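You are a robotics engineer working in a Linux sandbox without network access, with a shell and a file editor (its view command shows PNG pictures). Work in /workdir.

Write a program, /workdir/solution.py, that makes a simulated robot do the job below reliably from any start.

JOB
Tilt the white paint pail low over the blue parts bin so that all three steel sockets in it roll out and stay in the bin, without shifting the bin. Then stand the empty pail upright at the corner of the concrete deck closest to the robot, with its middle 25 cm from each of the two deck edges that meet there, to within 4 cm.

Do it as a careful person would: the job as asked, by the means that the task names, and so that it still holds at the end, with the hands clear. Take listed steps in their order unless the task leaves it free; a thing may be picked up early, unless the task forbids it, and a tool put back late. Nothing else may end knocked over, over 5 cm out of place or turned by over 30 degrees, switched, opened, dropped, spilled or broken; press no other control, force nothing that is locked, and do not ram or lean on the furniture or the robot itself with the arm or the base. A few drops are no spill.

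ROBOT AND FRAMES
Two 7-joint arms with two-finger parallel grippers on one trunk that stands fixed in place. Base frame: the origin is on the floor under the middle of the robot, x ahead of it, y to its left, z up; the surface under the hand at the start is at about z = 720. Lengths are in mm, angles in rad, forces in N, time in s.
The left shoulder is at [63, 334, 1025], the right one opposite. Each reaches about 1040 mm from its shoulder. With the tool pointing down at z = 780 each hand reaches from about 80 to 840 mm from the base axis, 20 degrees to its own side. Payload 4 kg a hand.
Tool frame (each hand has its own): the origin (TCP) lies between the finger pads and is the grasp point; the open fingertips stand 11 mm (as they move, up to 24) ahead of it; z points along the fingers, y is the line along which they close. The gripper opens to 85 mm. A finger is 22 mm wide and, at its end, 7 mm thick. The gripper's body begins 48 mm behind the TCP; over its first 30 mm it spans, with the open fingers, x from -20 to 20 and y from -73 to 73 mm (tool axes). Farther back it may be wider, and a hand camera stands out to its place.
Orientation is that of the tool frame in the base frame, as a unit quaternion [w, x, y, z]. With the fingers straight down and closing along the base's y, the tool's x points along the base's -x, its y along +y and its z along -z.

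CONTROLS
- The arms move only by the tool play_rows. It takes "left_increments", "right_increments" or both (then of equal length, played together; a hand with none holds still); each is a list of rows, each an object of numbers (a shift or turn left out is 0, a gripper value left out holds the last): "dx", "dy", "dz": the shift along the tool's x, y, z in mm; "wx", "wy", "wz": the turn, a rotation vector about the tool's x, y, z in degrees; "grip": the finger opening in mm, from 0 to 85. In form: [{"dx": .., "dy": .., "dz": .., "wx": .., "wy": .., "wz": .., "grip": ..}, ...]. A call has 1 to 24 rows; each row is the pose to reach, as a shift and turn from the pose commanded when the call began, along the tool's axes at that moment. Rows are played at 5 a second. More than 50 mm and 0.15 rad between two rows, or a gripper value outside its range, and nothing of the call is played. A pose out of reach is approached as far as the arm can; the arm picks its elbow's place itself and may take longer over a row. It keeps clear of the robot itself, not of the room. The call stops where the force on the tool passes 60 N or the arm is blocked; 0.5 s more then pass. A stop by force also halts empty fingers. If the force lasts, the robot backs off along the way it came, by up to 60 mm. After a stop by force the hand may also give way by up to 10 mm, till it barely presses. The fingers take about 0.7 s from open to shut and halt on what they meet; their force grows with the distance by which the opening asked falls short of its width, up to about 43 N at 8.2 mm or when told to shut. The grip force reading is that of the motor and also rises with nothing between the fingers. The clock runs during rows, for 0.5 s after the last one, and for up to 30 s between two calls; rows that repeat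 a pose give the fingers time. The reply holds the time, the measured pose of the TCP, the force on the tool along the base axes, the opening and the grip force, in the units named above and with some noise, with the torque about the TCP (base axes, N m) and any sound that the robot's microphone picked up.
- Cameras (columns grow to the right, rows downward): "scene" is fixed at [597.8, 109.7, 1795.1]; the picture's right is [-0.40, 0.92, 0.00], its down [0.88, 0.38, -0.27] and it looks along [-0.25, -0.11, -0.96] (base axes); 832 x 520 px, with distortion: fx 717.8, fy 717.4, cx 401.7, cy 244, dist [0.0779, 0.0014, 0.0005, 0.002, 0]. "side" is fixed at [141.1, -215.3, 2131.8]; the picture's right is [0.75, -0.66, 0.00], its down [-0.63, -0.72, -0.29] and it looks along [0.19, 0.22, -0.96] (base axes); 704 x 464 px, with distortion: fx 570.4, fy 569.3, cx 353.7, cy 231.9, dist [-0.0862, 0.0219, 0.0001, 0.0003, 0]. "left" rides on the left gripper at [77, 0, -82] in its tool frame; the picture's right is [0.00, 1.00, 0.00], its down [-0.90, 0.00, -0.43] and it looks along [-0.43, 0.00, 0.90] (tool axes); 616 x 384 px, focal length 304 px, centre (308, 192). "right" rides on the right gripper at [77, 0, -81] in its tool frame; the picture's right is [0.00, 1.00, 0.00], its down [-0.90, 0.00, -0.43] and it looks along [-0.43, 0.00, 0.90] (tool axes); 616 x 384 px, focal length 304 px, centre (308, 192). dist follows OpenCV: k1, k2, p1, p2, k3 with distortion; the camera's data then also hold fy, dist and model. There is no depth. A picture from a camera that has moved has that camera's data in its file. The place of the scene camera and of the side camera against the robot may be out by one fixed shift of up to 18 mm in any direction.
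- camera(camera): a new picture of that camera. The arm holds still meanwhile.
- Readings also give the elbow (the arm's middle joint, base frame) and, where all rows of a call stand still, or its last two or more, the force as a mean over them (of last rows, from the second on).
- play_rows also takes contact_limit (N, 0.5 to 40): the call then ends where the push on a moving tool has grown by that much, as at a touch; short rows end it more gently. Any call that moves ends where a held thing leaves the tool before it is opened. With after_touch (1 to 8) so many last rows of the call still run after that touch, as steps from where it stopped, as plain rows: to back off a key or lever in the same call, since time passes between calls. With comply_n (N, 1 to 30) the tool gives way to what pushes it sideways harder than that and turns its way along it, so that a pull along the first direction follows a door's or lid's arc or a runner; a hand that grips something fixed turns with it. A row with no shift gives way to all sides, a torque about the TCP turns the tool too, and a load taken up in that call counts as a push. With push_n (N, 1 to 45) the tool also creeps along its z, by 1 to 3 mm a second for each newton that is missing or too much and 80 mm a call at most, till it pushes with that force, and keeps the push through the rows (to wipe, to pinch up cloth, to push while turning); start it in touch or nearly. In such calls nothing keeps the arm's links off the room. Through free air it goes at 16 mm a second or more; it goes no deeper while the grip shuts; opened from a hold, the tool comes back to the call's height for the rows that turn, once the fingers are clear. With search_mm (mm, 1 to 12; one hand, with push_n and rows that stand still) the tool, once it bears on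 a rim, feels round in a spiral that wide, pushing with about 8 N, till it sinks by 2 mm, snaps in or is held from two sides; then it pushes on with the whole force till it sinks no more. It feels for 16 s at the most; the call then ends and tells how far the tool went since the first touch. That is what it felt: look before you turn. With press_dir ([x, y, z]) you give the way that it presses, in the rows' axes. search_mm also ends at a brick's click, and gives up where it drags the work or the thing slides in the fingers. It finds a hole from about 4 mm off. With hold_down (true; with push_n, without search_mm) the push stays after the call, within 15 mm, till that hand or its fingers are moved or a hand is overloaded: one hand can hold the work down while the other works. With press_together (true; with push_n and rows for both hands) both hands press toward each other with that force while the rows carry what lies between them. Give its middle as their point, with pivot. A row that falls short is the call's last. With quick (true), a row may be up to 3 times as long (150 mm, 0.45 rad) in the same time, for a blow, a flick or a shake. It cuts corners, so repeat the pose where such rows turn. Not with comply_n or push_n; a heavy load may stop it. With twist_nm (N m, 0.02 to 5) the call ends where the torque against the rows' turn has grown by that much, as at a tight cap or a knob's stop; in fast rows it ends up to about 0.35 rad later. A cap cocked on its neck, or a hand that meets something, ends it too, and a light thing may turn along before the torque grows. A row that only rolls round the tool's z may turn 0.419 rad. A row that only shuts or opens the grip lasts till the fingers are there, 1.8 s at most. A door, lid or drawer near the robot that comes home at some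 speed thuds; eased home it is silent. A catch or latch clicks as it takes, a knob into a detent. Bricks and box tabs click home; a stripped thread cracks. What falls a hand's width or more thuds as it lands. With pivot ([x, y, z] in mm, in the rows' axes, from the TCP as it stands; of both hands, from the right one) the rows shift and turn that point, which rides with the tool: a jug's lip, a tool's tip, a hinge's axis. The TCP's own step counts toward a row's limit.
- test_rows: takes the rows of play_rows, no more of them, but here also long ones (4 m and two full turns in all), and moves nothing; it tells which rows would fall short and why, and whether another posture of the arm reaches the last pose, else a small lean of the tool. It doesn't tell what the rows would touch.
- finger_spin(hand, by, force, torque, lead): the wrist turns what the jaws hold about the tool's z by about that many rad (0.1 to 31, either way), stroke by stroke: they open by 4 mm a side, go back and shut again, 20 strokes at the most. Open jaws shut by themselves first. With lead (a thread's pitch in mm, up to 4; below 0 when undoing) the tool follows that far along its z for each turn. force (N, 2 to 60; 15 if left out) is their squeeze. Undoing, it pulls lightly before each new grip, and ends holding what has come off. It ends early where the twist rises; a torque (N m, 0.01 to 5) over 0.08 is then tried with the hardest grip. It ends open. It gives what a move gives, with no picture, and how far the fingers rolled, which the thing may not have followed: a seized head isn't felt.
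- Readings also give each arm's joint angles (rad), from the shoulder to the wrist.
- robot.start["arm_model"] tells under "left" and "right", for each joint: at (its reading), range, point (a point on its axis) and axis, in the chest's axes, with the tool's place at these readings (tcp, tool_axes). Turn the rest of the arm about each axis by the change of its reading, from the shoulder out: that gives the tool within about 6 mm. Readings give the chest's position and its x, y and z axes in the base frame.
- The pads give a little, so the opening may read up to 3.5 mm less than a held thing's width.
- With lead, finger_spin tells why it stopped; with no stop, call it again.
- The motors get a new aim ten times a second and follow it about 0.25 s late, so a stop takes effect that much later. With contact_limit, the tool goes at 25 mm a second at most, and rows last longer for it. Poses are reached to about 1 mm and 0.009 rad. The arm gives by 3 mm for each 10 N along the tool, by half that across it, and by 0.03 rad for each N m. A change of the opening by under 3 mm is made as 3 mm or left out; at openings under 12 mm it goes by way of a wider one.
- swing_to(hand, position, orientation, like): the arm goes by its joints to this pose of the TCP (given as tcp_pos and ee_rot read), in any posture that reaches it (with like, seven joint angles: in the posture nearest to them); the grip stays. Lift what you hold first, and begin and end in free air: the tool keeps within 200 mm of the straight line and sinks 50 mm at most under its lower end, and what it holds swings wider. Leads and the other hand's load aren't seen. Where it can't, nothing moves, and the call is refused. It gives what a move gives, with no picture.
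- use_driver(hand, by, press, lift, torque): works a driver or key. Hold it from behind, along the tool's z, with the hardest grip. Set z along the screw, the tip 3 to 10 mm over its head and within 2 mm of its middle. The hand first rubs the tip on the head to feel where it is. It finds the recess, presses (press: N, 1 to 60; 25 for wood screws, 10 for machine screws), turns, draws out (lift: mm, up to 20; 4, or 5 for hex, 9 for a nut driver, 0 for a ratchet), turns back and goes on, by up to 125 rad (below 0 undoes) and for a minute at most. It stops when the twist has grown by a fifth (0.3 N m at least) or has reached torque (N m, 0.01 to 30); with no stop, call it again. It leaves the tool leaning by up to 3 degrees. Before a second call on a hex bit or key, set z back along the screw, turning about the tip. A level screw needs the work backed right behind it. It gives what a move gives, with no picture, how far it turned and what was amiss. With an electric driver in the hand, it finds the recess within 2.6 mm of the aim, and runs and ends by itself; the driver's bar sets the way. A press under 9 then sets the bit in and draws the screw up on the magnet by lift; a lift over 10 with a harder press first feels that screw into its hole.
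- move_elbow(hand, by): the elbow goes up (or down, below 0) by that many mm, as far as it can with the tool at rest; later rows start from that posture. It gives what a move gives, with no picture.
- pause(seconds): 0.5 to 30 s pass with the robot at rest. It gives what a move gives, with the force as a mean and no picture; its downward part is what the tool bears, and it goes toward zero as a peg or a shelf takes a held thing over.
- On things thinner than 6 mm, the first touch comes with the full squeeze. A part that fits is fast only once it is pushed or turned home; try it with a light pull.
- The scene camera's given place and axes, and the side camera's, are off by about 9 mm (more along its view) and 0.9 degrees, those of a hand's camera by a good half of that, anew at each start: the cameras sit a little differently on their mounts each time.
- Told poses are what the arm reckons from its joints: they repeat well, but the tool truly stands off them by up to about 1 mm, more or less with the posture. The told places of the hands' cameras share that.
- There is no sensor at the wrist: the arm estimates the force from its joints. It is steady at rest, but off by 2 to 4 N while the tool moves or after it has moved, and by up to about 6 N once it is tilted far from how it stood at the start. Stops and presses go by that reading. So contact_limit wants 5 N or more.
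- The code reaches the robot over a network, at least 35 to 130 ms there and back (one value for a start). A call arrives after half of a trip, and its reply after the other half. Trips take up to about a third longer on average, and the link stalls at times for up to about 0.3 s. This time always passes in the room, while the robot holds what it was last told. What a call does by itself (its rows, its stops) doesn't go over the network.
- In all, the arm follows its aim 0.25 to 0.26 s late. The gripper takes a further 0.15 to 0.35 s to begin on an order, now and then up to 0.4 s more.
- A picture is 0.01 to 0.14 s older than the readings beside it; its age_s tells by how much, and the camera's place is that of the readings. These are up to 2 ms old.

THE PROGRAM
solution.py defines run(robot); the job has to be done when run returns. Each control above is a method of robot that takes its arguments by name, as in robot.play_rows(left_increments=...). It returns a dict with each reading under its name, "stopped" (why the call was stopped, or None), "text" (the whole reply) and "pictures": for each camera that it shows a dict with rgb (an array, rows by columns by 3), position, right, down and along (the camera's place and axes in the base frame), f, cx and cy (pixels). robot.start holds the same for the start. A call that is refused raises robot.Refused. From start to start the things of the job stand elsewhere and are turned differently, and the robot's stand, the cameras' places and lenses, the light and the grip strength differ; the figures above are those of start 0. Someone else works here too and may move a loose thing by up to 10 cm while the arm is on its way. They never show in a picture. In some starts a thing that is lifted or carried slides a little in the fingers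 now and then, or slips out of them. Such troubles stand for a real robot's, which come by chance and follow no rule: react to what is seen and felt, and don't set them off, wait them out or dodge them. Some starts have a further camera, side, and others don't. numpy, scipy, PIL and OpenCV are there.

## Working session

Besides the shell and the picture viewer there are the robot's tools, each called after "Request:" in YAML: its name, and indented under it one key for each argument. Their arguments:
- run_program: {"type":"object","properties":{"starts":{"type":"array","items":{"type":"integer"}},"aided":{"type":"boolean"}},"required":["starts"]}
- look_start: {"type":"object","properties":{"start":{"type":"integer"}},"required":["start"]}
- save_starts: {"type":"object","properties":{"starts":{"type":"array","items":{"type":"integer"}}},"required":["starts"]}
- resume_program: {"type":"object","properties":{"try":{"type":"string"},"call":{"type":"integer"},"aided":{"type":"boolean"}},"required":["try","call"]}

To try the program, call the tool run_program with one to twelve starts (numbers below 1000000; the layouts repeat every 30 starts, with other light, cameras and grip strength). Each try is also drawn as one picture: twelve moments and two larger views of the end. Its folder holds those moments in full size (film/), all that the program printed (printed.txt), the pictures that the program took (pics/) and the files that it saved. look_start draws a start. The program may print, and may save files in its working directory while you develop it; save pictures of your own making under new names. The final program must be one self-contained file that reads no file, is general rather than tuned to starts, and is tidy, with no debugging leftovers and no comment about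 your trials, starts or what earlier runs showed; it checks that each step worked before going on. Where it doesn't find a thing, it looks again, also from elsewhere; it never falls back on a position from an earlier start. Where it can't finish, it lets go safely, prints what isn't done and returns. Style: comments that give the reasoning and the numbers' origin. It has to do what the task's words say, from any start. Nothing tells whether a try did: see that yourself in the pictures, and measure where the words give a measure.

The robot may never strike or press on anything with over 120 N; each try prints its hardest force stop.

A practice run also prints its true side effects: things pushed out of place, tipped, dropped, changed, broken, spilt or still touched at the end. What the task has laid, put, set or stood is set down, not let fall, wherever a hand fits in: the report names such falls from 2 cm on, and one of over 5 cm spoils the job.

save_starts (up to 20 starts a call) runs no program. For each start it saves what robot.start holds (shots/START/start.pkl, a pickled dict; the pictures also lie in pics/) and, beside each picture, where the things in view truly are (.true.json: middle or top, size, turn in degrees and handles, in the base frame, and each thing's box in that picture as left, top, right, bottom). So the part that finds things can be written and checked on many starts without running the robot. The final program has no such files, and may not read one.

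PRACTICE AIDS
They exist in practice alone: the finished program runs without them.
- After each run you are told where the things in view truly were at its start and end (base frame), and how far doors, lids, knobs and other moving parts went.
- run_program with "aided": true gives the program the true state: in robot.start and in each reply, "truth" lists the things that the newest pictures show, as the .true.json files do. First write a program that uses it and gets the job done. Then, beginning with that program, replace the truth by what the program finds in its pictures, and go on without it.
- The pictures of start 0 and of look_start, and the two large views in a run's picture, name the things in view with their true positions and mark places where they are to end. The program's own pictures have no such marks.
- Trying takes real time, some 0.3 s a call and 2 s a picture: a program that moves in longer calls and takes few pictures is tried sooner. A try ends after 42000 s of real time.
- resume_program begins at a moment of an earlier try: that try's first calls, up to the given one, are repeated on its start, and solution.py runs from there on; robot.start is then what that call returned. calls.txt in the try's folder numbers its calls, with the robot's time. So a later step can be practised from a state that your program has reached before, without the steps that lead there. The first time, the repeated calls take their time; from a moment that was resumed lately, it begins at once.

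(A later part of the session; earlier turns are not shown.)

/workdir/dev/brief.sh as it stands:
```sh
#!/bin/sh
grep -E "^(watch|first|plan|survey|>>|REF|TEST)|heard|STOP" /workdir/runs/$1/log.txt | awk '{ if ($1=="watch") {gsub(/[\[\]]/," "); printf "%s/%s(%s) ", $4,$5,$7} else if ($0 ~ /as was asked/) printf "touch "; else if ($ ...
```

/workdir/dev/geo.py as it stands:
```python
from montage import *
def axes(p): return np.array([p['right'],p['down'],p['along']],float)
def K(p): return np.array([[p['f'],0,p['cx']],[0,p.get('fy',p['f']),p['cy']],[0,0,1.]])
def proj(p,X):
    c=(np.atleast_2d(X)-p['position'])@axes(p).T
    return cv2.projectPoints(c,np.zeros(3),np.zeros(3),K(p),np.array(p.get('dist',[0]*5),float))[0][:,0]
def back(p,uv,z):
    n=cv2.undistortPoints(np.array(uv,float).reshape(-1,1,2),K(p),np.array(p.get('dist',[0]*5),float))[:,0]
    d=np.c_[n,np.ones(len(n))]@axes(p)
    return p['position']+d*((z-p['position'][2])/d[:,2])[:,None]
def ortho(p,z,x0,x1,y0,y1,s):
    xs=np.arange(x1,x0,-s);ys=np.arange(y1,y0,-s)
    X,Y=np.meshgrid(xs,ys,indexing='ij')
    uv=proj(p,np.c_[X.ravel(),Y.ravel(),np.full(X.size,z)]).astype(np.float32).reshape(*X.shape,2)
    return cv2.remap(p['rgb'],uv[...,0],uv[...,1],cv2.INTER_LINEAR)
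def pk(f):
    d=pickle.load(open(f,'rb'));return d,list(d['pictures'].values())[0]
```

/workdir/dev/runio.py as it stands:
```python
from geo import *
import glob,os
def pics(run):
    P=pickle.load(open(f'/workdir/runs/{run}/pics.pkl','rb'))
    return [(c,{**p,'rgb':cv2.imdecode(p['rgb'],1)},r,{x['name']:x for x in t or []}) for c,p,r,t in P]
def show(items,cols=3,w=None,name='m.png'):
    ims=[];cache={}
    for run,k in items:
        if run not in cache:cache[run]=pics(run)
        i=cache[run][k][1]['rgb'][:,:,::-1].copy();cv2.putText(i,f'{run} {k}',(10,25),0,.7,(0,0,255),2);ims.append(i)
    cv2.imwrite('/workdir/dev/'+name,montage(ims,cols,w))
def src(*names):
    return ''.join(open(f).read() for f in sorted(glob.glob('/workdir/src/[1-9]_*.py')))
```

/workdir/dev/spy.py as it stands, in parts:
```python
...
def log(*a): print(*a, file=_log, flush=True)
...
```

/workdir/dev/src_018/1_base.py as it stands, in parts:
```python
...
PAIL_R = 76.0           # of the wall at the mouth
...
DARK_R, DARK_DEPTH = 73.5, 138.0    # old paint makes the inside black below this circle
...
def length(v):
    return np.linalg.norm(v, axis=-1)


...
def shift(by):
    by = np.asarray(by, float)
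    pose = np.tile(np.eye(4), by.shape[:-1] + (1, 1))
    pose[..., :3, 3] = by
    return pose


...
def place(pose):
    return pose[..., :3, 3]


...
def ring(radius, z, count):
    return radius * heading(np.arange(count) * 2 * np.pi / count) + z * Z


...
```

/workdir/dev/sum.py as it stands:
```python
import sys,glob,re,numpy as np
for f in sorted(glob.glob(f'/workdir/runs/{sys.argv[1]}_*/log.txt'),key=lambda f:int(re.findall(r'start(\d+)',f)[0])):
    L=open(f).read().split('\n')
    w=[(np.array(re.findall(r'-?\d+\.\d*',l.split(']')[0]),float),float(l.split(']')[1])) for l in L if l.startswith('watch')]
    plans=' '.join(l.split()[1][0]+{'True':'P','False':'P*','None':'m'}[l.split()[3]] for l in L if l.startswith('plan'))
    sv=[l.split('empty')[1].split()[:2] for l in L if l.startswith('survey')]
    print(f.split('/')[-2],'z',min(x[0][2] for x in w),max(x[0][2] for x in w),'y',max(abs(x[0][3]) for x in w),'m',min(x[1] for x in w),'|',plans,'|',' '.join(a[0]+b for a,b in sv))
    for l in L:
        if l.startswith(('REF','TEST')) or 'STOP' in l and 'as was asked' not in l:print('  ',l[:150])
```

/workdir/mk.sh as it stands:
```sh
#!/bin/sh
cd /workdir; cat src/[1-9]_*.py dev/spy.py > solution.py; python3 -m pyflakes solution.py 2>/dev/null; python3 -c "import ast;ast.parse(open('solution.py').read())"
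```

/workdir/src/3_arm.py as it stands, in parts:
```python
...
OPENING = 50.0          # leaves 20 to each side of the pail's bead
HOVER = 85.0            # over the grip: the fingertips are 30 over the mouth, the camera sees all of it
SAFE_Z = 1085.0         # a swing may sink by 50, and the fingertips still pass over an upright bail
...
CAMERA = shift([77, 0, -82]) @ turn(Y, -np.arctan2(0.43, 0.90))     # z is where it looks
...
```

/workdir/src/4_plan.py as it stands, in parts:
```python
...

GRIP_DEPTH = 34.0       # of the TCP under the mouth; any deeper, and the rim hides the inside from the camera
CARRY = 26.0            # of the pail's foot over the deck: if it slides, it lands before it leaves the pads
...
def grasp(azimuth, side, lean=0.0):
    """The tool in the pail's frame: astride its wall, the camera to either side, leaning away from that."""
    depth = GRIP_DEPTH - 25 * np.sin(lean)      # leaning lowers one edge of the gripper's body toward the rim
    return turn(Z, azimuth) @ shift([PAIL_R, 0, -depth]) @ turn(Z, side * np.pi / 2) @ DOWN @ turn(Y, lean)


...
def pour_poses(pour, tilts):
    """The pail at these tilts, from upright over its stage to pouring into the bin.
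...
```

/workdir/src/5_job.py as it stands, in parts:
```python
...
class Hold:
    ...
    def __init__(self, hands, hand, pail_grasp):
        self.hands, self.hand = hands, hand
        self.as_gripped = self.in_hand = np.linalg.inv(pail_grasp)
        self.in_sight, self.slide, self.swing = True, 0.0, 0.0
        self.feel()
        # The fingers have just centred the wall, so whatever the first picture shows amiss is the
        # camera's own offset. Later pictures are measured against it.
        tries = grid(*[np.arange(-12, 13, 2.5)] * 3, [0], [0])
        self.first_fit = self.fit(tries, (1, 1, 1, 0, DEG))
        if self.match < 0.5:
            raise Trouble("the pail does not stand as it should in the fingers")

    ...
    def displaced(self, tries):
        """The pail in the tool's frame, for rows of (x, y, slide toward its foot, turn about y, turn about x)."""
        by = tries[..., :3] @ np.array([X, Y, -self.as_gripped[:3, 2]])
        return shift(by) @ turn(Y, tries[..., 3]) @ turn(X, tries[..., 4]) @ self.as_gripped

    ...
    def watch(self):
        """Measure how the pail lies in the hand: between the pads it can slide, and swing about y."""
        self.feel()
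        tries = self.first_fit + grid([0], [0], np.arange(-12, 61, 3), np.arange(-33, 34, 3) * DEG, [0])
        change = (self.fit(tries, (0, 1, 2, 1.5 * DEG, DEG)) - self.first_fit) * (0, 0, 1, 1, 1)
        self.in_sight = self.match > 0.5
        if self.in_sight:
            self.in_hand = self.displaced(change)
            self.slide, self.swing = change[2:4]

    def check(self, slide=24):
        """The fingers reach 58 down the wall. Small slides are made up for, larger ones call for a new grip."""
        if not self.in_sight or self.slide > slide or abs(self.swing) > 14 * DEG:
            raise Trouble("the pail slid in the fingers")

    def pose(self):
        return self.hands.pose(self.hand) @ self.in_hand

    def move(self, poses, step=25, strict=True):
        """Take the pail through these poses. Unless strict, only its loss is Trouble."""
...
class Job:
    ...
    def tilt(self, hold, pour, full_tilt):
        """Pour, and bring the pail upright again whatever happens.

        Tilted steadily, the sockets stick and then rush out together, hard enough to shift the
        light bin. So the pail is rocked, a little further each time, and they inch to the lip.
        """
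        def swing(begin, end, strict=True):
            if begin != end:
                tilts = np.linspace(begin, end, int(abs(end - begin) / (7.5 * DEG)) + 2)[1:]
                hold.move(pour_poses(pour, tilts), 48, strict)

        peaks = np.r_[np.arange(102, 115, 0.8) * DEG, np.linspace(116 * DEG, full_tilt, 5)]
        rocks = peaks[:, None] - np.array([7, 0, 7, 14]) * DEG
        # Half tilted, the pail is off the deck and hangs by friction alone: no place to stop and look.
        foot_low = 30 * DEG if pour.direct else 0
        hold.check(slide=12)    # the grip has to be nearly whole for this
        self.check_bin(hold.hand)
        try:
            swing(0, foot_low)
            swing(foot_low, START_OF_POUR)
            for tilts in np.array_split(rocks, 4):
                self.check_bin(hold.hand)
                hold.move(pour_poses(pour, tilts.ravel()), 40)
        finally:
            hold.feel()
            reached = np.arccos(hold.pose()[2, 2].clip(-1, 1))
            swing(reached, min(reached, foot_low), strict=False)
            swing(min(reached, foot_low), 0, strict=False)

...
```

```bash
cd /workdir; python3 dev/sum.py 022; python3 dev/sum.py 020
```

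```text
022_start81 z -2.2 40.5 y 1.7 m 0.82 | lP* lP* rm | F0 F0 T3 T3
022_start82 z -4.5 26.5 y 3.4 m 0.87 | lP lP lP lm | F0 F0 F2 T3 T3 T3
022_start83 z -3.2 1.5 y 1.7 m 0.79 | lP rm | F0 T4 T4
022_start84 z -3.0 21.0 y 3.0 m 0.18 | lP lP rm | F0 F0 T3 T3
022_start85 z -0.7 4.2 y 0.9 m 0.87 | lP lm | F0 T3 T3
022_start86 z -2.8 13.2 y 2.4 m 0.7 | lP lm | F0 T3 T3
022_start87 z -16.8 15.0 y 1.5 m 0.34 | lP rm | F0 T3 T3
022_start88 z -1.5 3.0 y 0.6 m 0.85 | lP rm | F0 T3 T3
022_start89 z -1.0 29.2 y 3.9 m 0.73 | lP* lm | F0 T3 T3
022_start90 z -17.2 4.2 y 4.1 m 0.44 | lP rm | F0 T3 T3
022_start91 z -1.5 4.5 y 0.9 m 0.81 | lP lm | F0 T3 T3
022_start92 z -13.2 25.2 y 14.6 m 0.63 | lP lP rm rm | F0 F0 T3 T3 T3
020_start3 z -2.0 61.8 y 3.8 m 0.2 | lP rm rm | F0 T4 T3 T3
020_start70 z -7.2 24.8 y 0.4 m 0.78 | lP* lP* | F0 F0 T3 T3 T3 T3 T3 T3 T3 T3 T3 T3 T3 T3 T3 T3 T3 T3 T3 T3
     play l 166.4 [679. 426. 893.] w 0.0 33.4 Fz -0.1 STOP stopped in row 19 (left hand): the held thing left the tool; the commanded pose is now the mea
020_start71 z -13.8 3.0 y 3.2 m 0.63 | lP lP lm rm | F0 F2 T4 T3 T3
020_start72 z -12.0 25.2 y 0.9 m 0.66 | lP lP lm | F0 F0 T3 T3
020_start73 z -1.2 1.8 y 1.3 m 0.54 | lP lm | F0 T3 T3
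020_start74 z -3.0 0.0 y 0.6 m 0.83 | lP rm | F0 T3 T3
020_start75 z -9.5 8.2 y 3.4 m 0.23 | lP lP rm | F0 F2 T3 T3
020_start76 z -10.2 40.8 y 3.6 m 0.58 | lP lP rm rm | F0 F0 T3 T3 T3
020_start77 z -7.8 38.5 y 1.7 m 0.23 | lP lP lP rm | F0 F0 F0 T3 T3
020_start78 z -1.0 3.8 y 1.5 m 0.78 | lP lP rm rm | F0 F2 T4 T4 T4
020_start79 z -4.0 46.8 y 2.8 m 0.2 | lP lP rm | F0 F0 T3 T3
020_start80 z -1.2 5.0 y 0.8 m 0.73 | lP lP rm | F0 F2 T4 T4
```

```bash
cd /workdir; dev/brief.sh 022_start82 | tail -9; dev/brief.sh 022_start92 | grep -A1 plan | cut -c1-300; cd dev; cat > t_low.py <<'E'
from runio import *
import sys,re
items=[]
for run in sys.argv[1:]:
    L=open(f'/workdir/runs/{run}/log.txt').read().split('\n');n=0
    for i,l in enumerate(L):
        if l.startswith('watch') and float(l.split(']')[1])<0.5 and n<1:
            k=int(re.findall(r'pic(\d+)',L[i-1])[0]);items.append((run,k));n+=1
            p=pics(run)[k];q=p[2][p[0]+'_ee_rot'];print(run,k,'tilt',round(np.degrees(np.arccos(-(1-2*(q[1]**2+q[2]**2))))),l)
show(items,4,400)
E
python3 t_low.py 022_start84 022_start87 022_start90 020_start75 020_start77 020_start79 020_start3
```

```text
survey [643. 269.] [60. 10.] empty True 3 bin [529. 438.] 3 corner [ 198. -500.] 0.2
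touch 
>> Trouble: the fingers met something on their way down
survey [562. 219.] [56. 10.] empty True 3 bin [531. 440.] 4 corner [ 198. -500.] 0.2
first [ 0.  -0.8 12.   0.   1. ] 0.94
plan left 4.37 None
0.2/-0.2(0.94) 0.2/-0.4(0.95) 0.5/-0.4(0.94) 0.5/-0.4(0.96) 23.2/-0.4(0.95) 22.5/0.(0.95) touch 
survey [ 445. -251.] [60. 10.] empty True 3 bin [530. 441.] 4 corner [ 198. -500.] 0.2
>> Done.
plan left 1.39 True
-4.8/-0.2(0.77) -2.5/-0.2(0.85) -2./-0.4(0.83) -3./-0.8(0.82) -4.8/-9.(0.81) -11.5/-14.4(0.73) -9./-14.6(0.63) -11.8/-14.2(0.68) -11.3/-14.1(0.69) touch touch touch 
--
plan left 1.39 True
-0.2/0.4(0.72) -1.8/0.2(0.73) -0.5/0.2(0.74) -1.8/0.8(0.74) <thud > -1.8/0.9(0.66) -6.2/-6.7(0.7) <thud > -11.7/-12.9(0.79) -13.2/-12.8(0.84) -12.8/-12.8(0.82) -13./-12.8(0.86) -12.5/-12.9(0.87) touch 
--
plan right 4.41 None
1.5/-0.6(0.89) 25.2/-1.1(0.95) 24.8/-1.1(0.95) touch 
--
plan right 4.55 None
0.2/0.(0.93) 15.5/0.8(0.9) 18.5/2.2(0.8) 9./3.8(0.81) touch touch touch 
022_start84 24 tilt 93 watch [ 0.   0.  -1.2 -0.2 -0.4] 0.18
022_start87 38 tilt 3 watch [ -0.   -0.  -16.8   1.3  -1.4] 0.34
022_start90 28 tilt 101 watch [  0.    0.  -17.2  -4.1   4.2] 0.44
020_start75 36 tilt 97 watch [ 0.   0.  -2.5  1.1  0.4] 0.39
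020_start77 61 tilt 97 watch [-0.   0.   0.5 -0.8 -0.5] 0.32
020_start79 20 tilt 92 watch [-0.   0.  -4.   0.8 -1.2] 0.27
020_start3 44 tilt 106 watch [ 0.   0.  -1.   2.1 -0.4] 0.46
```

View /workdir/dev/m.png

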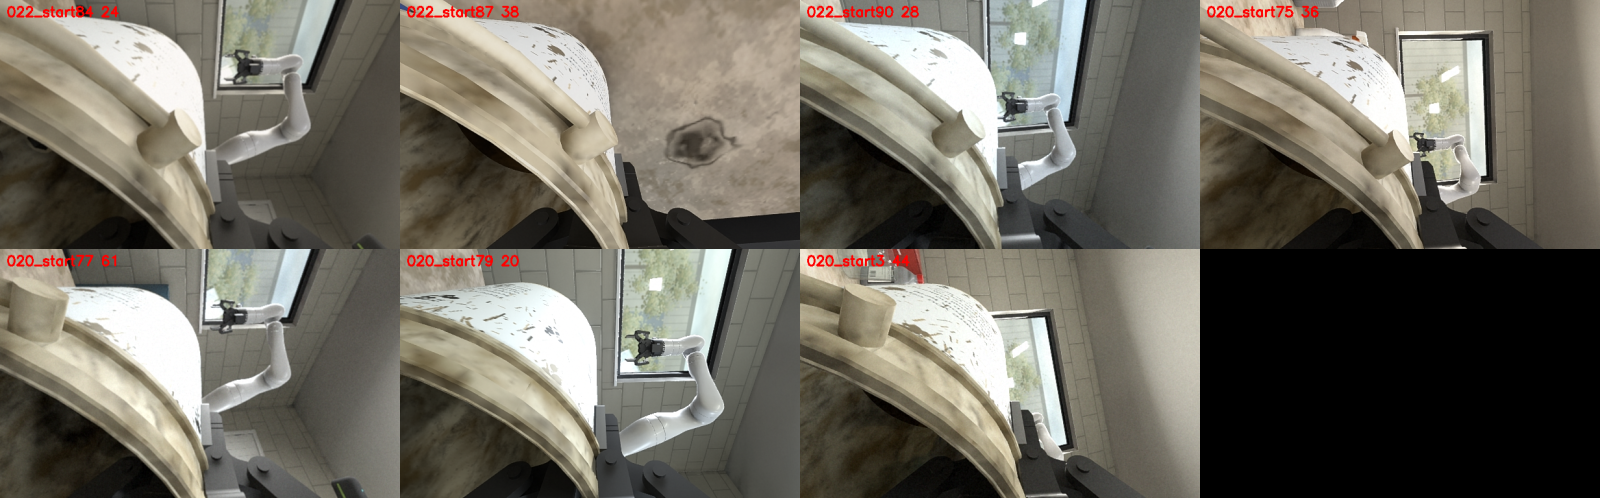

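```bash
cd /workdir/dev; cat > t_last.py <<'E'
from runio import *
import sys,re
items=[]
for run in sys.argv[1:]:
    P=pics(run);T=[(k,np.degrees(np.arccos(-(1-2*(p[2][p[0]+'_ee_rot'][1]**2+p[2][p[0]+'_ee_rot'][2]**2))))) for k,p in enumerate(P) if p[0]=='left']
    ks=[k for (k,a),(k2,b) in zip(T,T[1:]) if a>100 and b<50]
    k=ks[-2] if len(ks)>1 else ks[0];prev=[kk for kk,a in T if kk<k]
    items+=[(run,prev[-2]),(run,k)]
show(items,4,400)
E
python3 t_last.py 020_start71 020_start78 020_start80 022_start82
```

```text
/workdir/dev/t_last.py:5: RuntimeWarning: invalid value encountered in arccos
  P=pics(run);T=[(k,np.degrees(np.arccos(-(1-2*(p[2][p[0]+'_ee_rot'][1]**2+p[2][p[0]+'_ee_rot'][2]**2))))) for k,p in enumerate(P) if p[0]=='left']
```

View /workdir/dev/m.png

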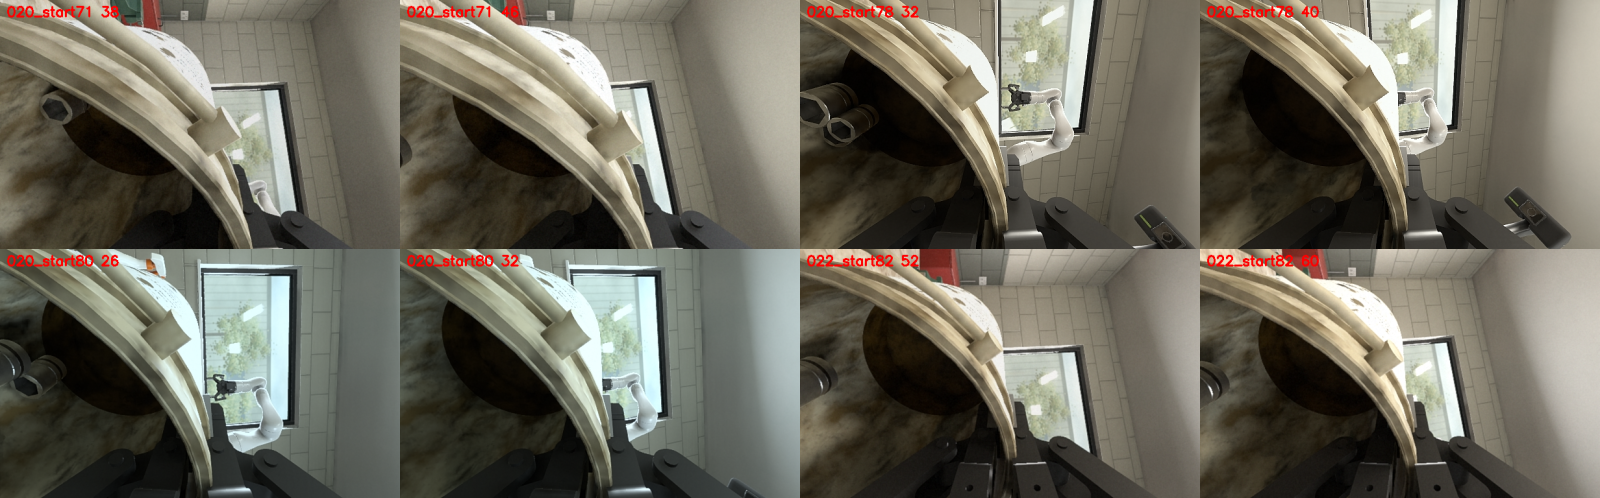

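```bash
cd /workdir; cat > dev/ed.py <<'E'
def edit(p,pairs):
    s=open(p).read()
    for a,b in pairs:
        assert s.count(a)==1,a
        s=s.replace(a,b)
    open(p,'w').write(s)
E
PYTHONPATH=dev python3 - <<'E'
from ed import edit
edit('src/5_job.py',[
('''        self.in_sight = self.match > 0.5
        if self.in_sight:
            self.in_hand = self.displaced(change)
            self.slide, self.swing = change[2:4]
''','''        self.followed = self.match > 0.5
        if not self.followed and (self.slide < -8 or self.pose()[2, 2] < 0.1):
            # Mouth down, it slides into the hand, where it sits safely but its rim hides the inside.
            change, self.followed = np.array([0, 0, -18, self.swing, 0]), True
        if self.followed:
            self.in_hand = self.displaced(change)
            self.slide, self.swing = change[2:4]
'''),
("self.in_sight, self.slide, self.swing = True","self.followed, self.slide, self.swing = True"),
("if not self.in_sight or","if not self.followed or"),
('''                hold.move(pour_poses(pour, tilts.ravel()), 40)
''','''                hold.move(pour_poses(pour, tilts.ravel()), 40)
            hold.move(pour_poses(pour, np.array([full_tilt])) @ shift(shakes[:, None] * Z), 40)
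'''),
('''        # Half tilted,''','''        shakes = np.tile([0, -20], 7)[:-1]      # along its axis: worth 5 degrees more to a socket that still sticks
        # Half tilted,'''),
])
E
./mk.sh
```

```text
(no output)
```

Request:
run_program:
  starts: [71,78,80,82,84,79,93,94,95,96,97,98]

```text
start 71: the program ran to its end; ended at 264 s after 190 calls; force stops 0; side effects: none; picture: runs/023_start71/film.png
truly, at the start (base frame, mm): paint pail middle [430.0, -30.0, 815.0], turned -90.0 degrees; parts bin middle [404.0, 450.0, 782.0], turned 127.0 degrees; 14 mm socket middle [430.0, -60.0, 740.0], turned -90.0 degrees; 17 mm socket middle [405.0, -30.0, 740.0], turned -90.0 degrees; 19 mm socket middle [455.0, -30.0, 740.0], turned -90.0 degrees; deck end top [410.0, -180.0, 720.0], turned -90.0 degrees; pail handle middle [474.0, 20.0, 907.0], turned to -0.0 degrees (shut 0.0, open 160.0)
truly, at the end (base frame, mm): paint pail middle [464.0, -198.0, 815.0], turned -63.0 degrees; parts bin middle [403.0, 451.0, 782.0], turned 127.0 degrees; 14 mm socket middle [463.0, 538.0, 734.0], turned 37.0 degrees; 17 mm socket middle [308.0, 442.0, 736.0], turned 169.0 degrees; 19 mm socket middle [347.0, 476.0, 738.0], turned 129.0 degrees; deck end top [410.0, -180.0, 720.0], turned -90.0 degrees
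truly, parts that move: pail handle turns from 0 (shut) to 160 (open) degrees: -0 at the start, -0 to 0.1 on the way, -0 at the end; degreaser bottle trigger turns from 0 (shut) to 20 (open) degrees: -0 at the start, -0 to -0 on the way, -0 at the end
Trouble: the pail slid in the fingers
Done.

start 78: the program ran to its end; ended at 196 s after 135 calls; force stops 0; side effects: none; picture: runs/023_start78/film.png
truly, at the start (base frame, mm): paint pail middle [480.0, -30.0, 815.0], turned -90.0 degrees; parts bin middle [375.0, 336.0, 782.0], turned 8.0 degrees; 14 mm socket middle [480.0, -60.0, 740.0], turned -90.0 degrees; 17 mm socket middle [455.0, -30.0, 740.0], turned -90.0 degrees; 19 mm socket middle [505.0, -30.0, 740.0], turned -90.0 degrees; deck end top [460.0, -180.0, 720.0], turned -90.0 degrees; pail handle middle [524.0, 20.0, 907.0], turned to -0.0 degrees (shut 0.0, open 160.0)
truly, at the end (base frame, mm): paint pail middle [508.0, -203.0, 815.0], turned -105.0 degrees; parts bin middle [375.0, 336.0, 782.0], turned 8.0 degrees; 14 mm socket middle [388.0, 441.0, 740.0], turned 117.0 degrees; 17 mm socket middle [317.0, 422.0, 737.0], turned -174.0 degrees; 19 mm socket middle [404.0, 418.0, 740.0], turned 128.0 degrees; deck end top [460.0, -180.0, 720.0], turned -90.0 degrees
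truly, parts that move: pail handle turns from 0 (shut) to 160 (open) degrees: -0 at the start, -0 to 0.1 on the way, -0 at the end; degreaser bottle trigger turns from 0 (shut) to 20 (open) degrees: -0 at the start, -0 to -0 on the way, -0 at the end
Done.

start 80: the program ran to its end; ended at 209 s after 123 calls; force stops 0; side effects: none; picture: runs/023_start80/film.png
truly, at the start (base frame, mm): paint pail middle [430.0, -30.0, 815.0], turned -90.0 degrees; parts bin middle [391.0, 311.0, 782.0], turned -86.0 degrees; 14 mm socket middle [430.0, -60.0, 740.0], turned -90.0 degrees; 17 mm socket middle [405.0, -30.0, 740.0], turned -90.0 degrees; 19 mm socket middle [455.0, -30.0, 740.0], turned -90.0 degrees; deck end top [410.0, -180.0, 720.0], turned -90.0 degrees; pail handle middle [474.0, 20.0, 907.0], turned to -0.0 degrees (shut 0.0, open 160.0)
truly, at the end (base frame, mm): paint pail middle [458.0, -198.0, 815.0], turned -93.0 degrees; parts bin middle [391.0, 311.0, 782.0], turned -86.0 degrees; 14 mm socket middle [315.0, 275.0, 735.0], turned -126.0 degrees; 17 mm socket middle [371.0, 304.0, 740.0], turned 48.0 degrees; 19 mm socket middle [421.0, 352.0, 740.0], turned 169.0 degrees; deck end top [410.0, -180.0, 720.0], turned -90.0 degrees
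truly, parts that move: pail handle turns from 0 (shut) to 160 (open) degrees: -0 at the start, -0 to 0.1 on the way, -0 at the end; degreaser bottle trigger turns from 0 (shut) to 20 (open) degrees: -0 at the start, -0 to -0 on the way, -0 at the end
Done.

start 82: the program ran to its end; ended at 309 s after 213 calls; force stops 0; side effects: none; picture: runs/023_start82/film.png
truly, at the start (base frame, mm): paint pail middle [430.0, -80.0, 815.0], turned -90.0 degrees; parts bin middle [536.0, 437.0, 782.0], turned -87.0 degrees; 14 mm socket middle [430.0, -110.0, 740.0], turned -90.0 degrees; 17 mm socket middle [405.0, -80.0, 740.0], turned -90.0 degrees; 19 mm socket middle [455.0, -80.0, 740.0], turned -90.0 degrees; deck end top [410.0, -230.0, 720.0], turned -90.0 degrees; pail handle middle [474.0, -30.0, 907.0], turned to -0.0 degrees (shut 0.0, open 160.0)
truly, at the end (base frame, mm): paint pail middle [450.0, -255.0, 815.0], turned -122.0 degrees; parts bin middle [536.0, 437.0, 782.0], turned -87.0 degrees; 14 mm socket middle [564.0, 470.0, 735.0], turned 83.0 degrees; 17 mm socket middle [455.0, 381.0, 736.0], turned 66.0 degrees; 19 mm socket middle [438.0, 484.0, 738.0], turned -92.0 degrees; deck end top [410.0, -230.0, 720.0], turned -90.0 degrees
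truly, parts that move: pail handle turns from 0 (shut) to 160 (open) degrees: -0 at the start, -0 to 0.1 on the way, -0 at the end; degreaser bottle trigger turns from 0 (shut) to 20 (open) degrees: -0 at the start, -0 to -0 on the way, -0 at the end
Trouble: the pail slid in the fingers
Trouble: the pail has been moved
Done.

start 84: the program ran to its end; ended at 206 s after 127 calls; force stops 0; side effects: none; picture: runs/023_start84/film.png
truly, at the start (base frame, mm): paint pail middle [430.0, -80.0, 815.0], turned -90.0 degrees; parts bin middle [520.0, 175.0, 782.0], turned -11.0 degrees; 14 mm socket middle [430.0, -110.0, 740.0], turned -90.0 degrees; 17 mm socket middle [405.0, -80.0, 740.0], turned -90.0 degrees; 19 mm socket middle [455.0, -80.0, 740.0], turned -90.0 degrees; deck end top [410.0, -230.0, 720.0], turned -90.0 degrees; pail handle middle [474.0, -30.0, 907.0], turned to -0.0 degrees (shut 0.0, open 160.0)
truly, at the end (base frame, mm): paint pail middle [456.0, -254.0, 815.0], turned -119.0 degrees; parts bin middle [520.0, 175.0, 782.0], turned -11.0 degrees; 14 mm socket middle [561.0, 152.0, 735.0], turned -90.0 degrees; 17 mm socket middle [543.0, 268.0, 736.0], turned 168.0 degrees; 19 mm socket middle [554.0, 232.0, 740.0], turned 115.0 degrees; deck end top [410.0, -230.0, 720.0], turned -90.0 degrees
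truly, parts that move: pail handle turns from 0 (shut) to 160 (open) degrees: -0 at the start, -0 to 0.1 on the way, -0 at the end; degreaser bottle trigger turns from 0 (shut) to 20 (open) degrees: -0 at the start, -0 to -0 on the way, -0 at the end
Done.

start 79: the program ran to its end; ended at 216 s after 117 calls; force stops 0; side effects: none; picture: runs/023_start79/film.png
truly, at the start (base frame, mm): paint pail middle [430.0, -130.0, 815.0], turned -90.0 degrees; parts bin middle [427.0, 91.0, 782.0], turned 92.0 degrees; 14 mm socket middle [430.0, -160.0, 740.0], turned -90.0 degrees; 17 mm socket middle [405.0, -130.0, 740.0], turned -90.0 degrees; 19 mm socket middle [455.0, -130.0, 740.0], turned -90.0 degrees; deck end top [410.0, -280.0, 720.0], turned -90.0 degrees; pail handle middle [474.0, -80.0, 907.0], turned to -0.0 degrees (shut 0.0, open 160.0)
truly, at the end (base frame, mm): paint pail middle [456.0, -298.0, 815.0], turned -5.0 degrees; parts bin middle [427.0, 93.0, 783.0], turned 92.0 degrees; 14 mm socket middle [422.0, 88.0, 735.0], turned -18.0 degrees; 17 mm socket middle [382.0, 144.0, 740.0], turned 36.0 degrees; 19 mm socket middle [419.0, 145.0, 740.0], turned -42.0 degrees; deck end top [410.0, -280.0, 720.0], turned -90.0 degrees
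truly, parts that move: pail handle turns from 0 (shut) to 160 (open) degrees: -0 at the start, -0 to 0.1 on the way, -0 at the end; degreaser bottle trigger turns from 0 (shut) to 20 (open) degrees: -0 at the start, -0 to -0 on the way, -0 at the end
Done.

start 93: the program ran to its end; ended at 260 s after 179 calls; force stops 0; side effects: none; picture: runs/023_start93/film.png
truly, at the start (base frame, mm): paint pail middle [480.0, -80.0, 815.0], turned -90.0 degrees; parts bin middle [456.0, 364.0, 782.0], turned -43.0 degrees; 14 mm socket middle [480.0, -110.0, 740.0], turned -90.0 degrees; 17 mm socket middle [455.0, -80.0, 740.0], turned -90.0 degrees; 19 mm socket middle [505.0, -80.0, 740.0], turned -90.0 degrees; deck end top [460.0, -230.0, 720.0], turned -90.0 degrees; pail handle middle [524.0, -30.0, 907.0], turned to -0.0 degrees (shut 0.0, open 160.0)
truly, at the end (base frame, mm): paint pail middle [499.0, -250.0, 815.0], turned -53.0 degrees; parts bin middle [456.0, 364.0, 782.0], turned -43.0 degrees; 14 mm socket middle [551.0, 407.0, 734.0], turned -108.0 degrees; 17 mm socket middle [505.0, 419.0, 737.0], turned -144.0 degrees; 19 mm socket middle [413.0, 375.0, 738.0], turned -113.0 degrees
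truly, parts that move: pail handle turns from 0 (shut) to 160 (open) degrees: -0 at the start, -0 to 0.1 on the way, -0 at the end; degreaser bottle trigger turns from 0 (shut) to 20 (open) degrees: -0 at the start, -0 to -0 on the way, -0 at the end
Trouble: the pail slid in the fingers
Trouble: the pail slid in the fingers
Done.

start 94: the program ran to its end; ended at 227 s after 153 calls; force stops 0; side effects: none; picture: runs/023_start94/film.png
truly, at the start (base frame, mm): paint pail middle [430.0, -130.0, 815.0], turned -90.0 degrees; parts bin middle [434.0, 303.0, 782.0], turned 145.0 degrees; 14 mm socket middle [430.0, -160.0, 740.0], turned -90.0 degrees; 17 mm socket middle [405.0, -130.0, 740.0], turned -90.0 degrees; 19 mm socket middle [455.0, -130.0, 740.0], turned -90.0 degrees; deck end top [410.0, -280.0, 720.0], turned -90.0 degrees; pail handle middle [474.0, -80.0, 907.0], turned to -0.0 degrees (shut 0.0, open 160.0)
truly, at the end (base frame, mm): paint pail middle [453.0, -291.0, 815.0], turned -89.0 degrees; parts bin middle [434.0, 303.0, 782.0], turned 145.0 degrees; 14 mm socket middle [466.0, 358.0, 734.0], turned -170.0 degrees; 17 mm socket middle [403.0, 298.0, 740.0], turned 141.0 degrees; 19 mm socket middle [494.0, 362.0, 738.0], turned 27.0 degrees; deck end top [410.0, -280.0, 720.0], turned -90.0 degrees
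truly, parts that move: pail handle turns from 0 (shut) to 160 (open) degrees: -0 at the start, -0 to 0.1 on the way, -0 at the end; degreaser bottle trigger turns from 0 (shut) to 20 (open) degrees: -0 at the start, -0 to -0 on the way, -0 at the end
Done.

start 95: the program ran to its end; ended at 201 s after 151 calls; force stops 0; side effects: none; picture: runs/023_start95/film.png
truly, at the start (base frame, mm): paint pail middle [430.0, -30.0, 815.0], turned -90.0 degrees; parts bin middle [462.0, 497.0, 782.0], turned 116.0 degrees; 14 mm socket middle [430.0, -60.0, 740.0], turned -90.0 degrees; 17 mm socket middle [405.0, -30.0, 740.0], turned -90.0 degrees; 19 mm socket middle [455.0, -30.0, 740.0], turned -90.0 degrees; deck end top [410.0, -180.0, 720.0], turned -90.0 degrees; pail handle middle [474.0, 20.0, 907.0], turned to -0.0 degrees (shut 0.0, open 160.0)
truly, at the end (base frame, mm): paint pail middle [455.0, -213.0, 815.0], turned -90.0 degrees; parts bin middle [462.0, 497.0, 782.0], turned 116.0 degrees; 14 mm socket middle [519.0, 533.0, 735.0], turned 144.0 degrees; 17 mm socket middle [457.0, 521.0, 740.0], turned 53.0 degrees; 19 mm socket middle [415.0, 536.0, 740.0], turned -78.0 degrees; deck end top [410.0, -180.0, 720.0], turned -90.0 degrees
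truly, parts that move: pail handle turns from 0 (shut) to 160 (open) degrees: -0 at the start, -0 to 0.1 on the way, -0 at the end; degreaser bottle trigger turns from 0 (shut) to 20 (open) degrees: -0 at the start, -0 to -0 on the way, -0 at the end
Done.

start 96: the program ran to its end; ended at 213 s after 137 calls; force stops 0; side effects: none; picture: runs/023_start96/film.png
truly, at the start (base frame, mm): paint pail middle [480.0, -80.0, 815.0], turned -90.0 degrees; parts bin middle [358.0, 358.0, 782.0], turned 55.0 degrees; 14 mm socket middle [480.0, -110.0, 740.0], turned -90.0 degrees; 17 mm socket middle [455.0, -80.0, 740.0], turned -90.0 degrees; 19 mm socket middle [505.0, -80.0, 740.0], turned -90.0 degrees; deck end top [460.0, -230.0, 720.0], turned -90.0 degrees; pail handle middle [524.0, -30.0, 907.0], turned to -0.0 degrees (shut 0.0, open 160.0)
truly, at the end (base frame, mm): paint pail middle [502.0, -262.0, 815.0], turned -97.0 degrees; parts bin middle [358.0, 359.0, 782.0], turned 55.0 degrees; 14 mm socket middle [283.0, 407.0, 735.0], turned 30.0 degrees; 17 mm socket middle [302.0, 445.0, 737.0], turned 163.0 degrees; 19 mm socket middle [446.0, 337.0, 738.0], turned -67.0 degrees; deck end top [460.0, -230.0, 720.0], turned -90.0 degrees
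truly, parts that move: pail handle turns from 0 (shut) to 160 (open) degrees: -0 at the start, -0 to 0.1 on the way, -0 at the end; degreaser bottle trigger turns from 0 (shut) to 20 (open) degrees: -0 at the start, -0 to -0 on the way, -0 at the end
Done.

start 97: the program ran to its end; ended at 348 s after 202 calls; force stops 0; side effects: none; picture: runs/023_start97/film.png
truly, at the start (base frame, mm): paint pail middle [430.0, -80.0, 815.0], turned -90.0 degrees; parts bin middle [341.0, 361.0, 782.0], turned -105.0 degrees; 14 mm socket middle [430.0, -110.0, 740.0], turned -90.0 degrees; 17 mm socket middle [405.0, -80.0, 740.0], turned -90.0 degrees; 19 mm socket middle [455.0, -80.0, 740.0], turned -90.0 degrees; deck end top [410.0, -230.0, 720.0], turned -90.0 degrees; pail handle middle [474.0, -30.0, 907.0], turned to -0.0 degrees (shut 0.0, open 160.0)
truly, at the end (base frame, mm): paint pail middle [459.0, -247.0, 815.0], turned -97.0 degrees; parts bin middle [342.0, 365.0, 782.0], turned -105.0 degrees; 14 mm socket middle [260.0, 376.0, 735.0], turned 129.0 degrees; 17 mm socket middle [283.0, 329.0, 736.0], turned -73.0 degrees; 19 mm socket middle [315.0, 422.0, 737.0], turned 112.0 degrees; deck end top [410.0, -230.0, 720.0], turned -90.0 degrees
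truly, parts that move: pail handle turns from 0 (shut) to 160 (open) degrees: -0 at the start, -0 to 0.1 on the way, -0 at the end; degreaser bottle trigger turns from 0 (shut) to 20 (open) degrees: -0 at the start, -0 to -0 on the way, -0 at the end
Trouble: the pail slid in the fingers
Trouble: the pail slid in the fingers
Done.

start 98: the program ran to its end; ended at 195 s after 130 calls; force stops 0; side effects: none; picture: runs/023_start98/film.png
truly, at the start (base frame, mm): paint pail middle [430.0, -30.0, 815.0], turned -90.0 degrees; parts bin middle [554.0, 388.0, 782.0], turned -6.0 degrees; 14 mm socket middle [430.0, -60.0, 740.0], turned -90.0 degrees; 17 mm socket middle [405.0, -30.0, 740.0], turned -90.0 degrees; 19 mm socket middle [455.0, -30.0, 740.0], turned -90.0 degrees; deck end top [410.0, -180.0, 720.0], turned -90.0 degrees; pail handle middle [474.0, 20.0, 907.0], turned to -0.0 degrees (shut 0.0, open 160.0)
truly, at the end (base frame, mm): paint pail middle [453.0, -192.0, 815.0], turned -93.0 degrees; parts bin middle [554.0, 388.0, 782.0], turned -6.0 degrees; 14 mm socket middle [603.0, 369.0, 734.0], turned 127.0 degrees; 17 mm socket middle [575.0, 377.0, 736.0], turned -31.0 degrees; 19 mm socket middle [517.0, 490.0, 737.0], turned -97.0 degrees
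truly, parts that move: pail handle turns from 0 (shut) to 160 (open) degrees: -0 at the start, -0 to 0.1 on the way, -0 at the end; degreaser bottle trigger turns from 0 (shut) to 20 (open) degrees: -0 at the start, -0 to -0 on the way, -0 at the end
Done.
```

```bash
cd /workdir; python3 dev/sum.py 023; for s in 71 78 80 82 84 79 93 94 95 96 97 98; do dev/brief.sh 023_start$s | grep -A1 "plan.*\(True\|False\)" | grep thud | sed 's/([0-9.]*)//g; s/\/[-0-9.]*//g'; done
```

```text
023_start71 z -16.0 17.8 y 2.2 m 0.73 | lP lP lm | F0 F0 T4 T4
023_start78 z -2.7 2.2 y 1.3 m 0.81 | lP rm | F0 T3 T3
023_start79 z -18.0 8.8 y 1.1 m 0.18 | lP rm | F0 T3 T3
023_start80 z -1.5 6.0 y 0.8 m 0.8 | lP rm | F0 T3 T3
023_start82 z -8.0 28.0 y 1.7 m 0.82 | lP lm lm | F0 T3 T3 T3 T3
023_start84 z -18.0 4.7 y 0.6 m 0.42 | lP rm | F0 T3 T3
023_start93 z -18.0 26.8 y 1.5 m 0.2 | lP rm rm | F0 T4 T3 T4
023_start94 z -18.0 18.8 y 2.2 m 0.18 | lP rm | F0 T4 T3
023_start95 z -0.2 2.5 y 0.8 m 0.91 | lP lm | F0 T3 T3
023_start96 z -0.5 2.8 y 0.4 m 0.8 | lP rm | F0 T3 T3
023_start97 z -6.0 29.8 y 1.5 m 0.8 | lP lP lP rm | F0 F0 F0 T3 T3
023_start98 z -4.8 19.2 y 0.6 m 0.85 | lP lm | F0 T4 T3
0.2 4.5 3.5 4. -7.2 -7.5 <thud, thud > -13.2 <thud > -16. -16. -12. -8.2 -9. touch 
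-1.8 -1.8 -1.2 -2.7 -1.2 -1. <thud > -2.5 <thud > -1.8 -1.8 -1.2 -2.5 -1.8 -1.5 touch 
3.8 4.5 4. 1.8 5.2 5. 6. <thud, thud, thud > 4.2 4.2 3.8 4. 2. 2.2 touch 
-0.5 -1.2 1.2 0.8 6.5 9.5 15.2 12.3 11.5 <thud, thud > 1.8 -7.8 -8. -0.2 -0.5 -1. touch 
0. -0.5 0.8 4.2 4.7 <thud > 4.5 <thud > 3.5 <thud > -18. -18. -2.8 -3.2 -3.2 touch 
-0.5 -2. -1.2 -1. -1. <thud, thud, thud > -18. -18. -18. -18. -18. -18. -18. touch touch touch 
-1.2 -0.5 0.2 -0.2 -0.2 -3.5 -3. -18. <thud, thud, thud > -18. -18. -18. -18. -18. -18. touch touch touch 
-6.2 -4. -1.8 -4.5 0.2 -8.5 -18. <thud, thud > -18. -18. -18. -18. -18. -18. touch touch touch 
1.5 0.5 -0.2 2.5 1.8 1.8 0.2 <thud > 0. <thud > 0.2 <thud > 1. 0. 1. 1. 2.2 0.8 touch 
1. 1.2 1. 2. 0.7 2.8 2. <thud, thud > 0. <thud > 2.2 2.5 -0.2 2. 0. touch 
0.8 0.5 7.5 7.8 8.5 11.2 <thud > 0.5 2. 1.5 -4.5 -5.2 -5.5 -6. touch 
-0.8 3.8 9. 9.5 14.2 13.5 <thud, thud, thud > 3.8 -2.8 -3.5 -3.8 -3. -4.8 -3. touch 
```

```bash
cd /workdir; for s in 79 93 94; do grep -m3 "as was asked" runs/023_start$s/log.txt | cut -c1-62; grep -m1 first runs/023_start$s/log.txt;  done;  grep "as was asked" runs/022_start92/log.txt | cut -c1-62
```

```text
  play l 127.2 [ 438. -157.  872.] w 2.8 30.4 Fz -1.9 STOP sto
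  play l 128.6 [ 438. -157.  871.] w 2.8 30.2 Fz -0.6 STOP sto
  play l 129.9 [ 438. -157.  871.] w 2.8 30.8 Fz 0.2 STOP stop
first [-2.  -4.5 -2.1  0.   0.4] 0.79
  play l 122.9 [598. 143. 865.] w 2.8 34.4 Fz 0.1 STOP stopped
  play l 124.1 [598. 143. 865.] w 2.8 33.9 Fz 0.6 STOP stopped
  play l 125.2 [598. 143. 865.] w 2.8 34.1 Fz 0.4 STOP stopped
first [-6.  -0.1  3.4  0.   0. ] 0.95
  play l 133.8 [545.  50. 866.] w 2.7 28.4 Fz -0.1 STOP stoppe
  play l 135.0 [545.  50. 865.] w 2.7 28.3 Fz -0.8 STOP stoppe
  play l 136.4 [546.  50. 865.] w 2.7 28.2 Fz -0.6 STOP stoppe
first [ 2.  -0.8 -2.5  0.  -0.6] 0.93
  play l 104.3 [603. -88. 883.] w 2.7 31.6 Fz -2.1 STOP stoppe
  play l 105.6 [602. -87. 883.] w 2.7 31.4 Fz -1.2 STOP stoppe
  play l 106.7 [602. -88. 883.] w 2.7 31.0 Fz -1.2 STOP stoppe
  play l 186.3 [602. -85. 866.] w 2.7 31.5 Fz -1.0 STOP stoppe
  play r 237.2 [ 508. -138.  905.] w 2.7 30.9 Fz 0.2 STOP stop
  play r 289.4 [ 383. -296.  907.] w 2.7 31.3 Fz 1.9 STOP stop
  play r 290.5 [ 382. -296.  907.] w 2.7 31.4 Fz 1.1 STOP stop
  play r 291.6 [ 382. -295.  907.] w 2.7 31.2 Fz 2.0 STOP stop
```

```bash
cd /workdir/dev; grep -h "^first" ../runs/0{18,20,22,23}_*/log.txt | tr -d '[]' | awk '{print $7,$2,$3,$4}' | sort -n | head -8 | tr '\n' '|'; cat > t_vis.py <<'E'
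from runio import *
exec(src())
def vis(eye,count=144):
    edges=(DARK_R,-DARK_DEPTH),(PAIL_R,0.);w=0
    for (r,z),(r2,z2) in (edges,edges[::-1]):
        p=ring(r,z,count);c=eye+(p-eye)*(z2-eye[2])/(z-eye[2]);w+=((length(c[:,:2])<r2)/length(p-eye)).sum()
    return min(1,w/(0.6*count/length(eye+DARK_DEPTH*Z)))
rng=np.random.default_rng(0)
print()
for GRIP_DEPTH in (24,28,31,34,38,42,46):
    g=grasp(np.pi,1);off=rng.normal(size=(3000,3))*(2.6,2.6,4.5)
    v=np.array([vis(place(g@CAMERA@shift(o))) for o in off]);print(GRIP_DEPTH,round(vis(place(g@CAMERA)),2),np.round(np.percentile(v,[.1,1,5,50]),2))
E
python3 t_vis.py
```

```text
0.57 -12.2 7.2 6.5|0.67 -2.6 -8.5 -1.1|0.7 -3. -5.8 -2.9|0.73 -3.1 -9.4 0.1|0.79 -1.5 -4.4 -2.1|0.79 -2. -4.5 -2.1|0.79 -2. -6.6 -0.2|0.79 -2.5 -4.8 2.6|
24 1 [0.95 0.98 1.   1.  ]
28 1 [0.83 0.89 0.97 1.  ]
31 1 [0.75 0.83 0.91 1.  ]
34 1 [0.61 0.73 0.82 1.  ]
38 0.94 [0.12 0.58 0.7  0.93]
42 0.85 [0.   0.13 0.49 0.82]
46 0.69 [0.   0.   0.   0.67]
```

```bash
cd /workdir/dev; f=$(grep -l "^first.* 0.57" ../runs/0{18,20,22,23}_*/log.txt); echo $f; grep -B7 -A3 "^first.* 0.57" $f | cut -c1-120; grep "^first" $f
```

```text
../runs/020_start73/log.txt
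  swin l 159.2 [ 551.  165. 1085.] w 50.0 0.0 Fz 1.0 
  play l 160.6 [550. 164. 961.] w 50.0 0.1 Fz -0.1 
 pic58 left 160.6
  play l 161.6 [556. 167. 940.] w 50.0 0.0 Fz 0.5 
  play l 164.7 [556. 166. 874.] w 50.0 0.0 Fz 1.7 
  play l 166.5 [556. 167. 876.] w 3.6 22.2 Fz 0.7 
 pic59 left 166.5
first [-12.2   7.2   6.5   0.    1.9] 0.57
plan left 3.87 None
  play l 167.9 [556. 166. 901.] w 3.6 21.4 Fz -2.3 
 pic60 left 167.9
first [-1.2  4.5  5.9  0.  -0.2] 0.95
first [-12.2   7.2   6.5   0.    1.9] 0.57
```

```bash
cd /workdir/dev; grep -E "^(survey|watch|plan)" ../runs/020_start73/log.txt | tail -11 | cut -c1-100; python3 -c "
from runio import *
show([('020_start73',k) for k in (10,58,59,64)],4,400)"
```

```text
watch [-0.   0.   0.   0.  -1.5] 0.95
watch [-0.   0.   0.   0.  -1.3] 0.95
survey [607. 215.] [96. 10.] empty True 3 bin [493. 364.] 52 corner [ 202. -552.] -0.3
plan left 3.87 None
watch [ 0.  -0.   0.   0.8  0. ] 0.56
watch [-0.  -0.   0.2  0.9  0.1] 0.54
watch [ 0.  -0.  -0.8  1.1 -0.1] 0.55
watch [ 0.  -0.  -0.5  1.3 -0.4] 0.56
watch [ 0.  -0.   0.   0.8  0. ] 0.56
watch [ 0.  -0.   1.   0.8  0.1] 0.56
survey [ 450. -308.] [356.  10.] empty True 3 bin [493. 364.] 52 corner [ 202. -552.] -0.3
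```

View /workdir/dev/m.png

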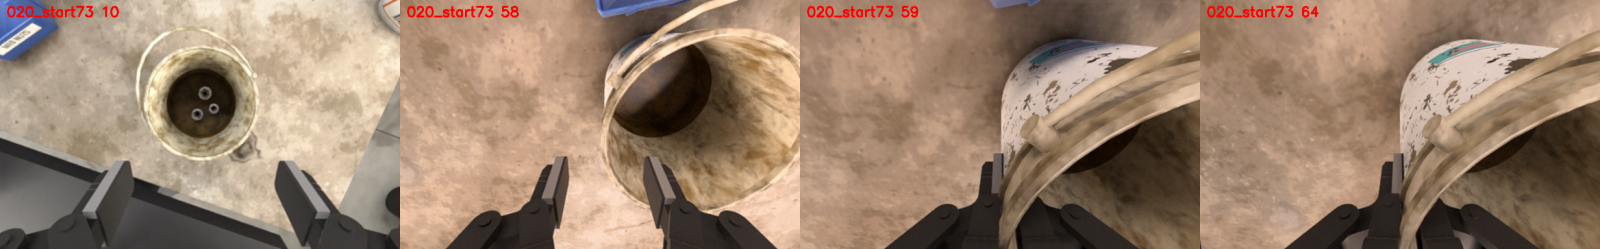

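```bash
cd /workdir; PYTHONPATH=dev python3 - <<'E'
from ed import edit
edit('src/4_plan.py',[("GRIP_DEPTH = 34.0 ","GRIP_DEPTH = 30.0 "),("GRIP_DEPTH - 25 * np.sin(lean)","GRIP_DEPTH - 15 * np.sin(lean)")])
edit('src/5_job.py',[("reach 58 down","reach 54 down"),("[0, 0, -18, self.swing, 0]","[0, 0, -15, self.swing, 0]")])
edit('src/3_arm.py',[("fingertips are 30 over","fingertips are 40 over")])
E
./mk.sh
```

```text
(no output)
```

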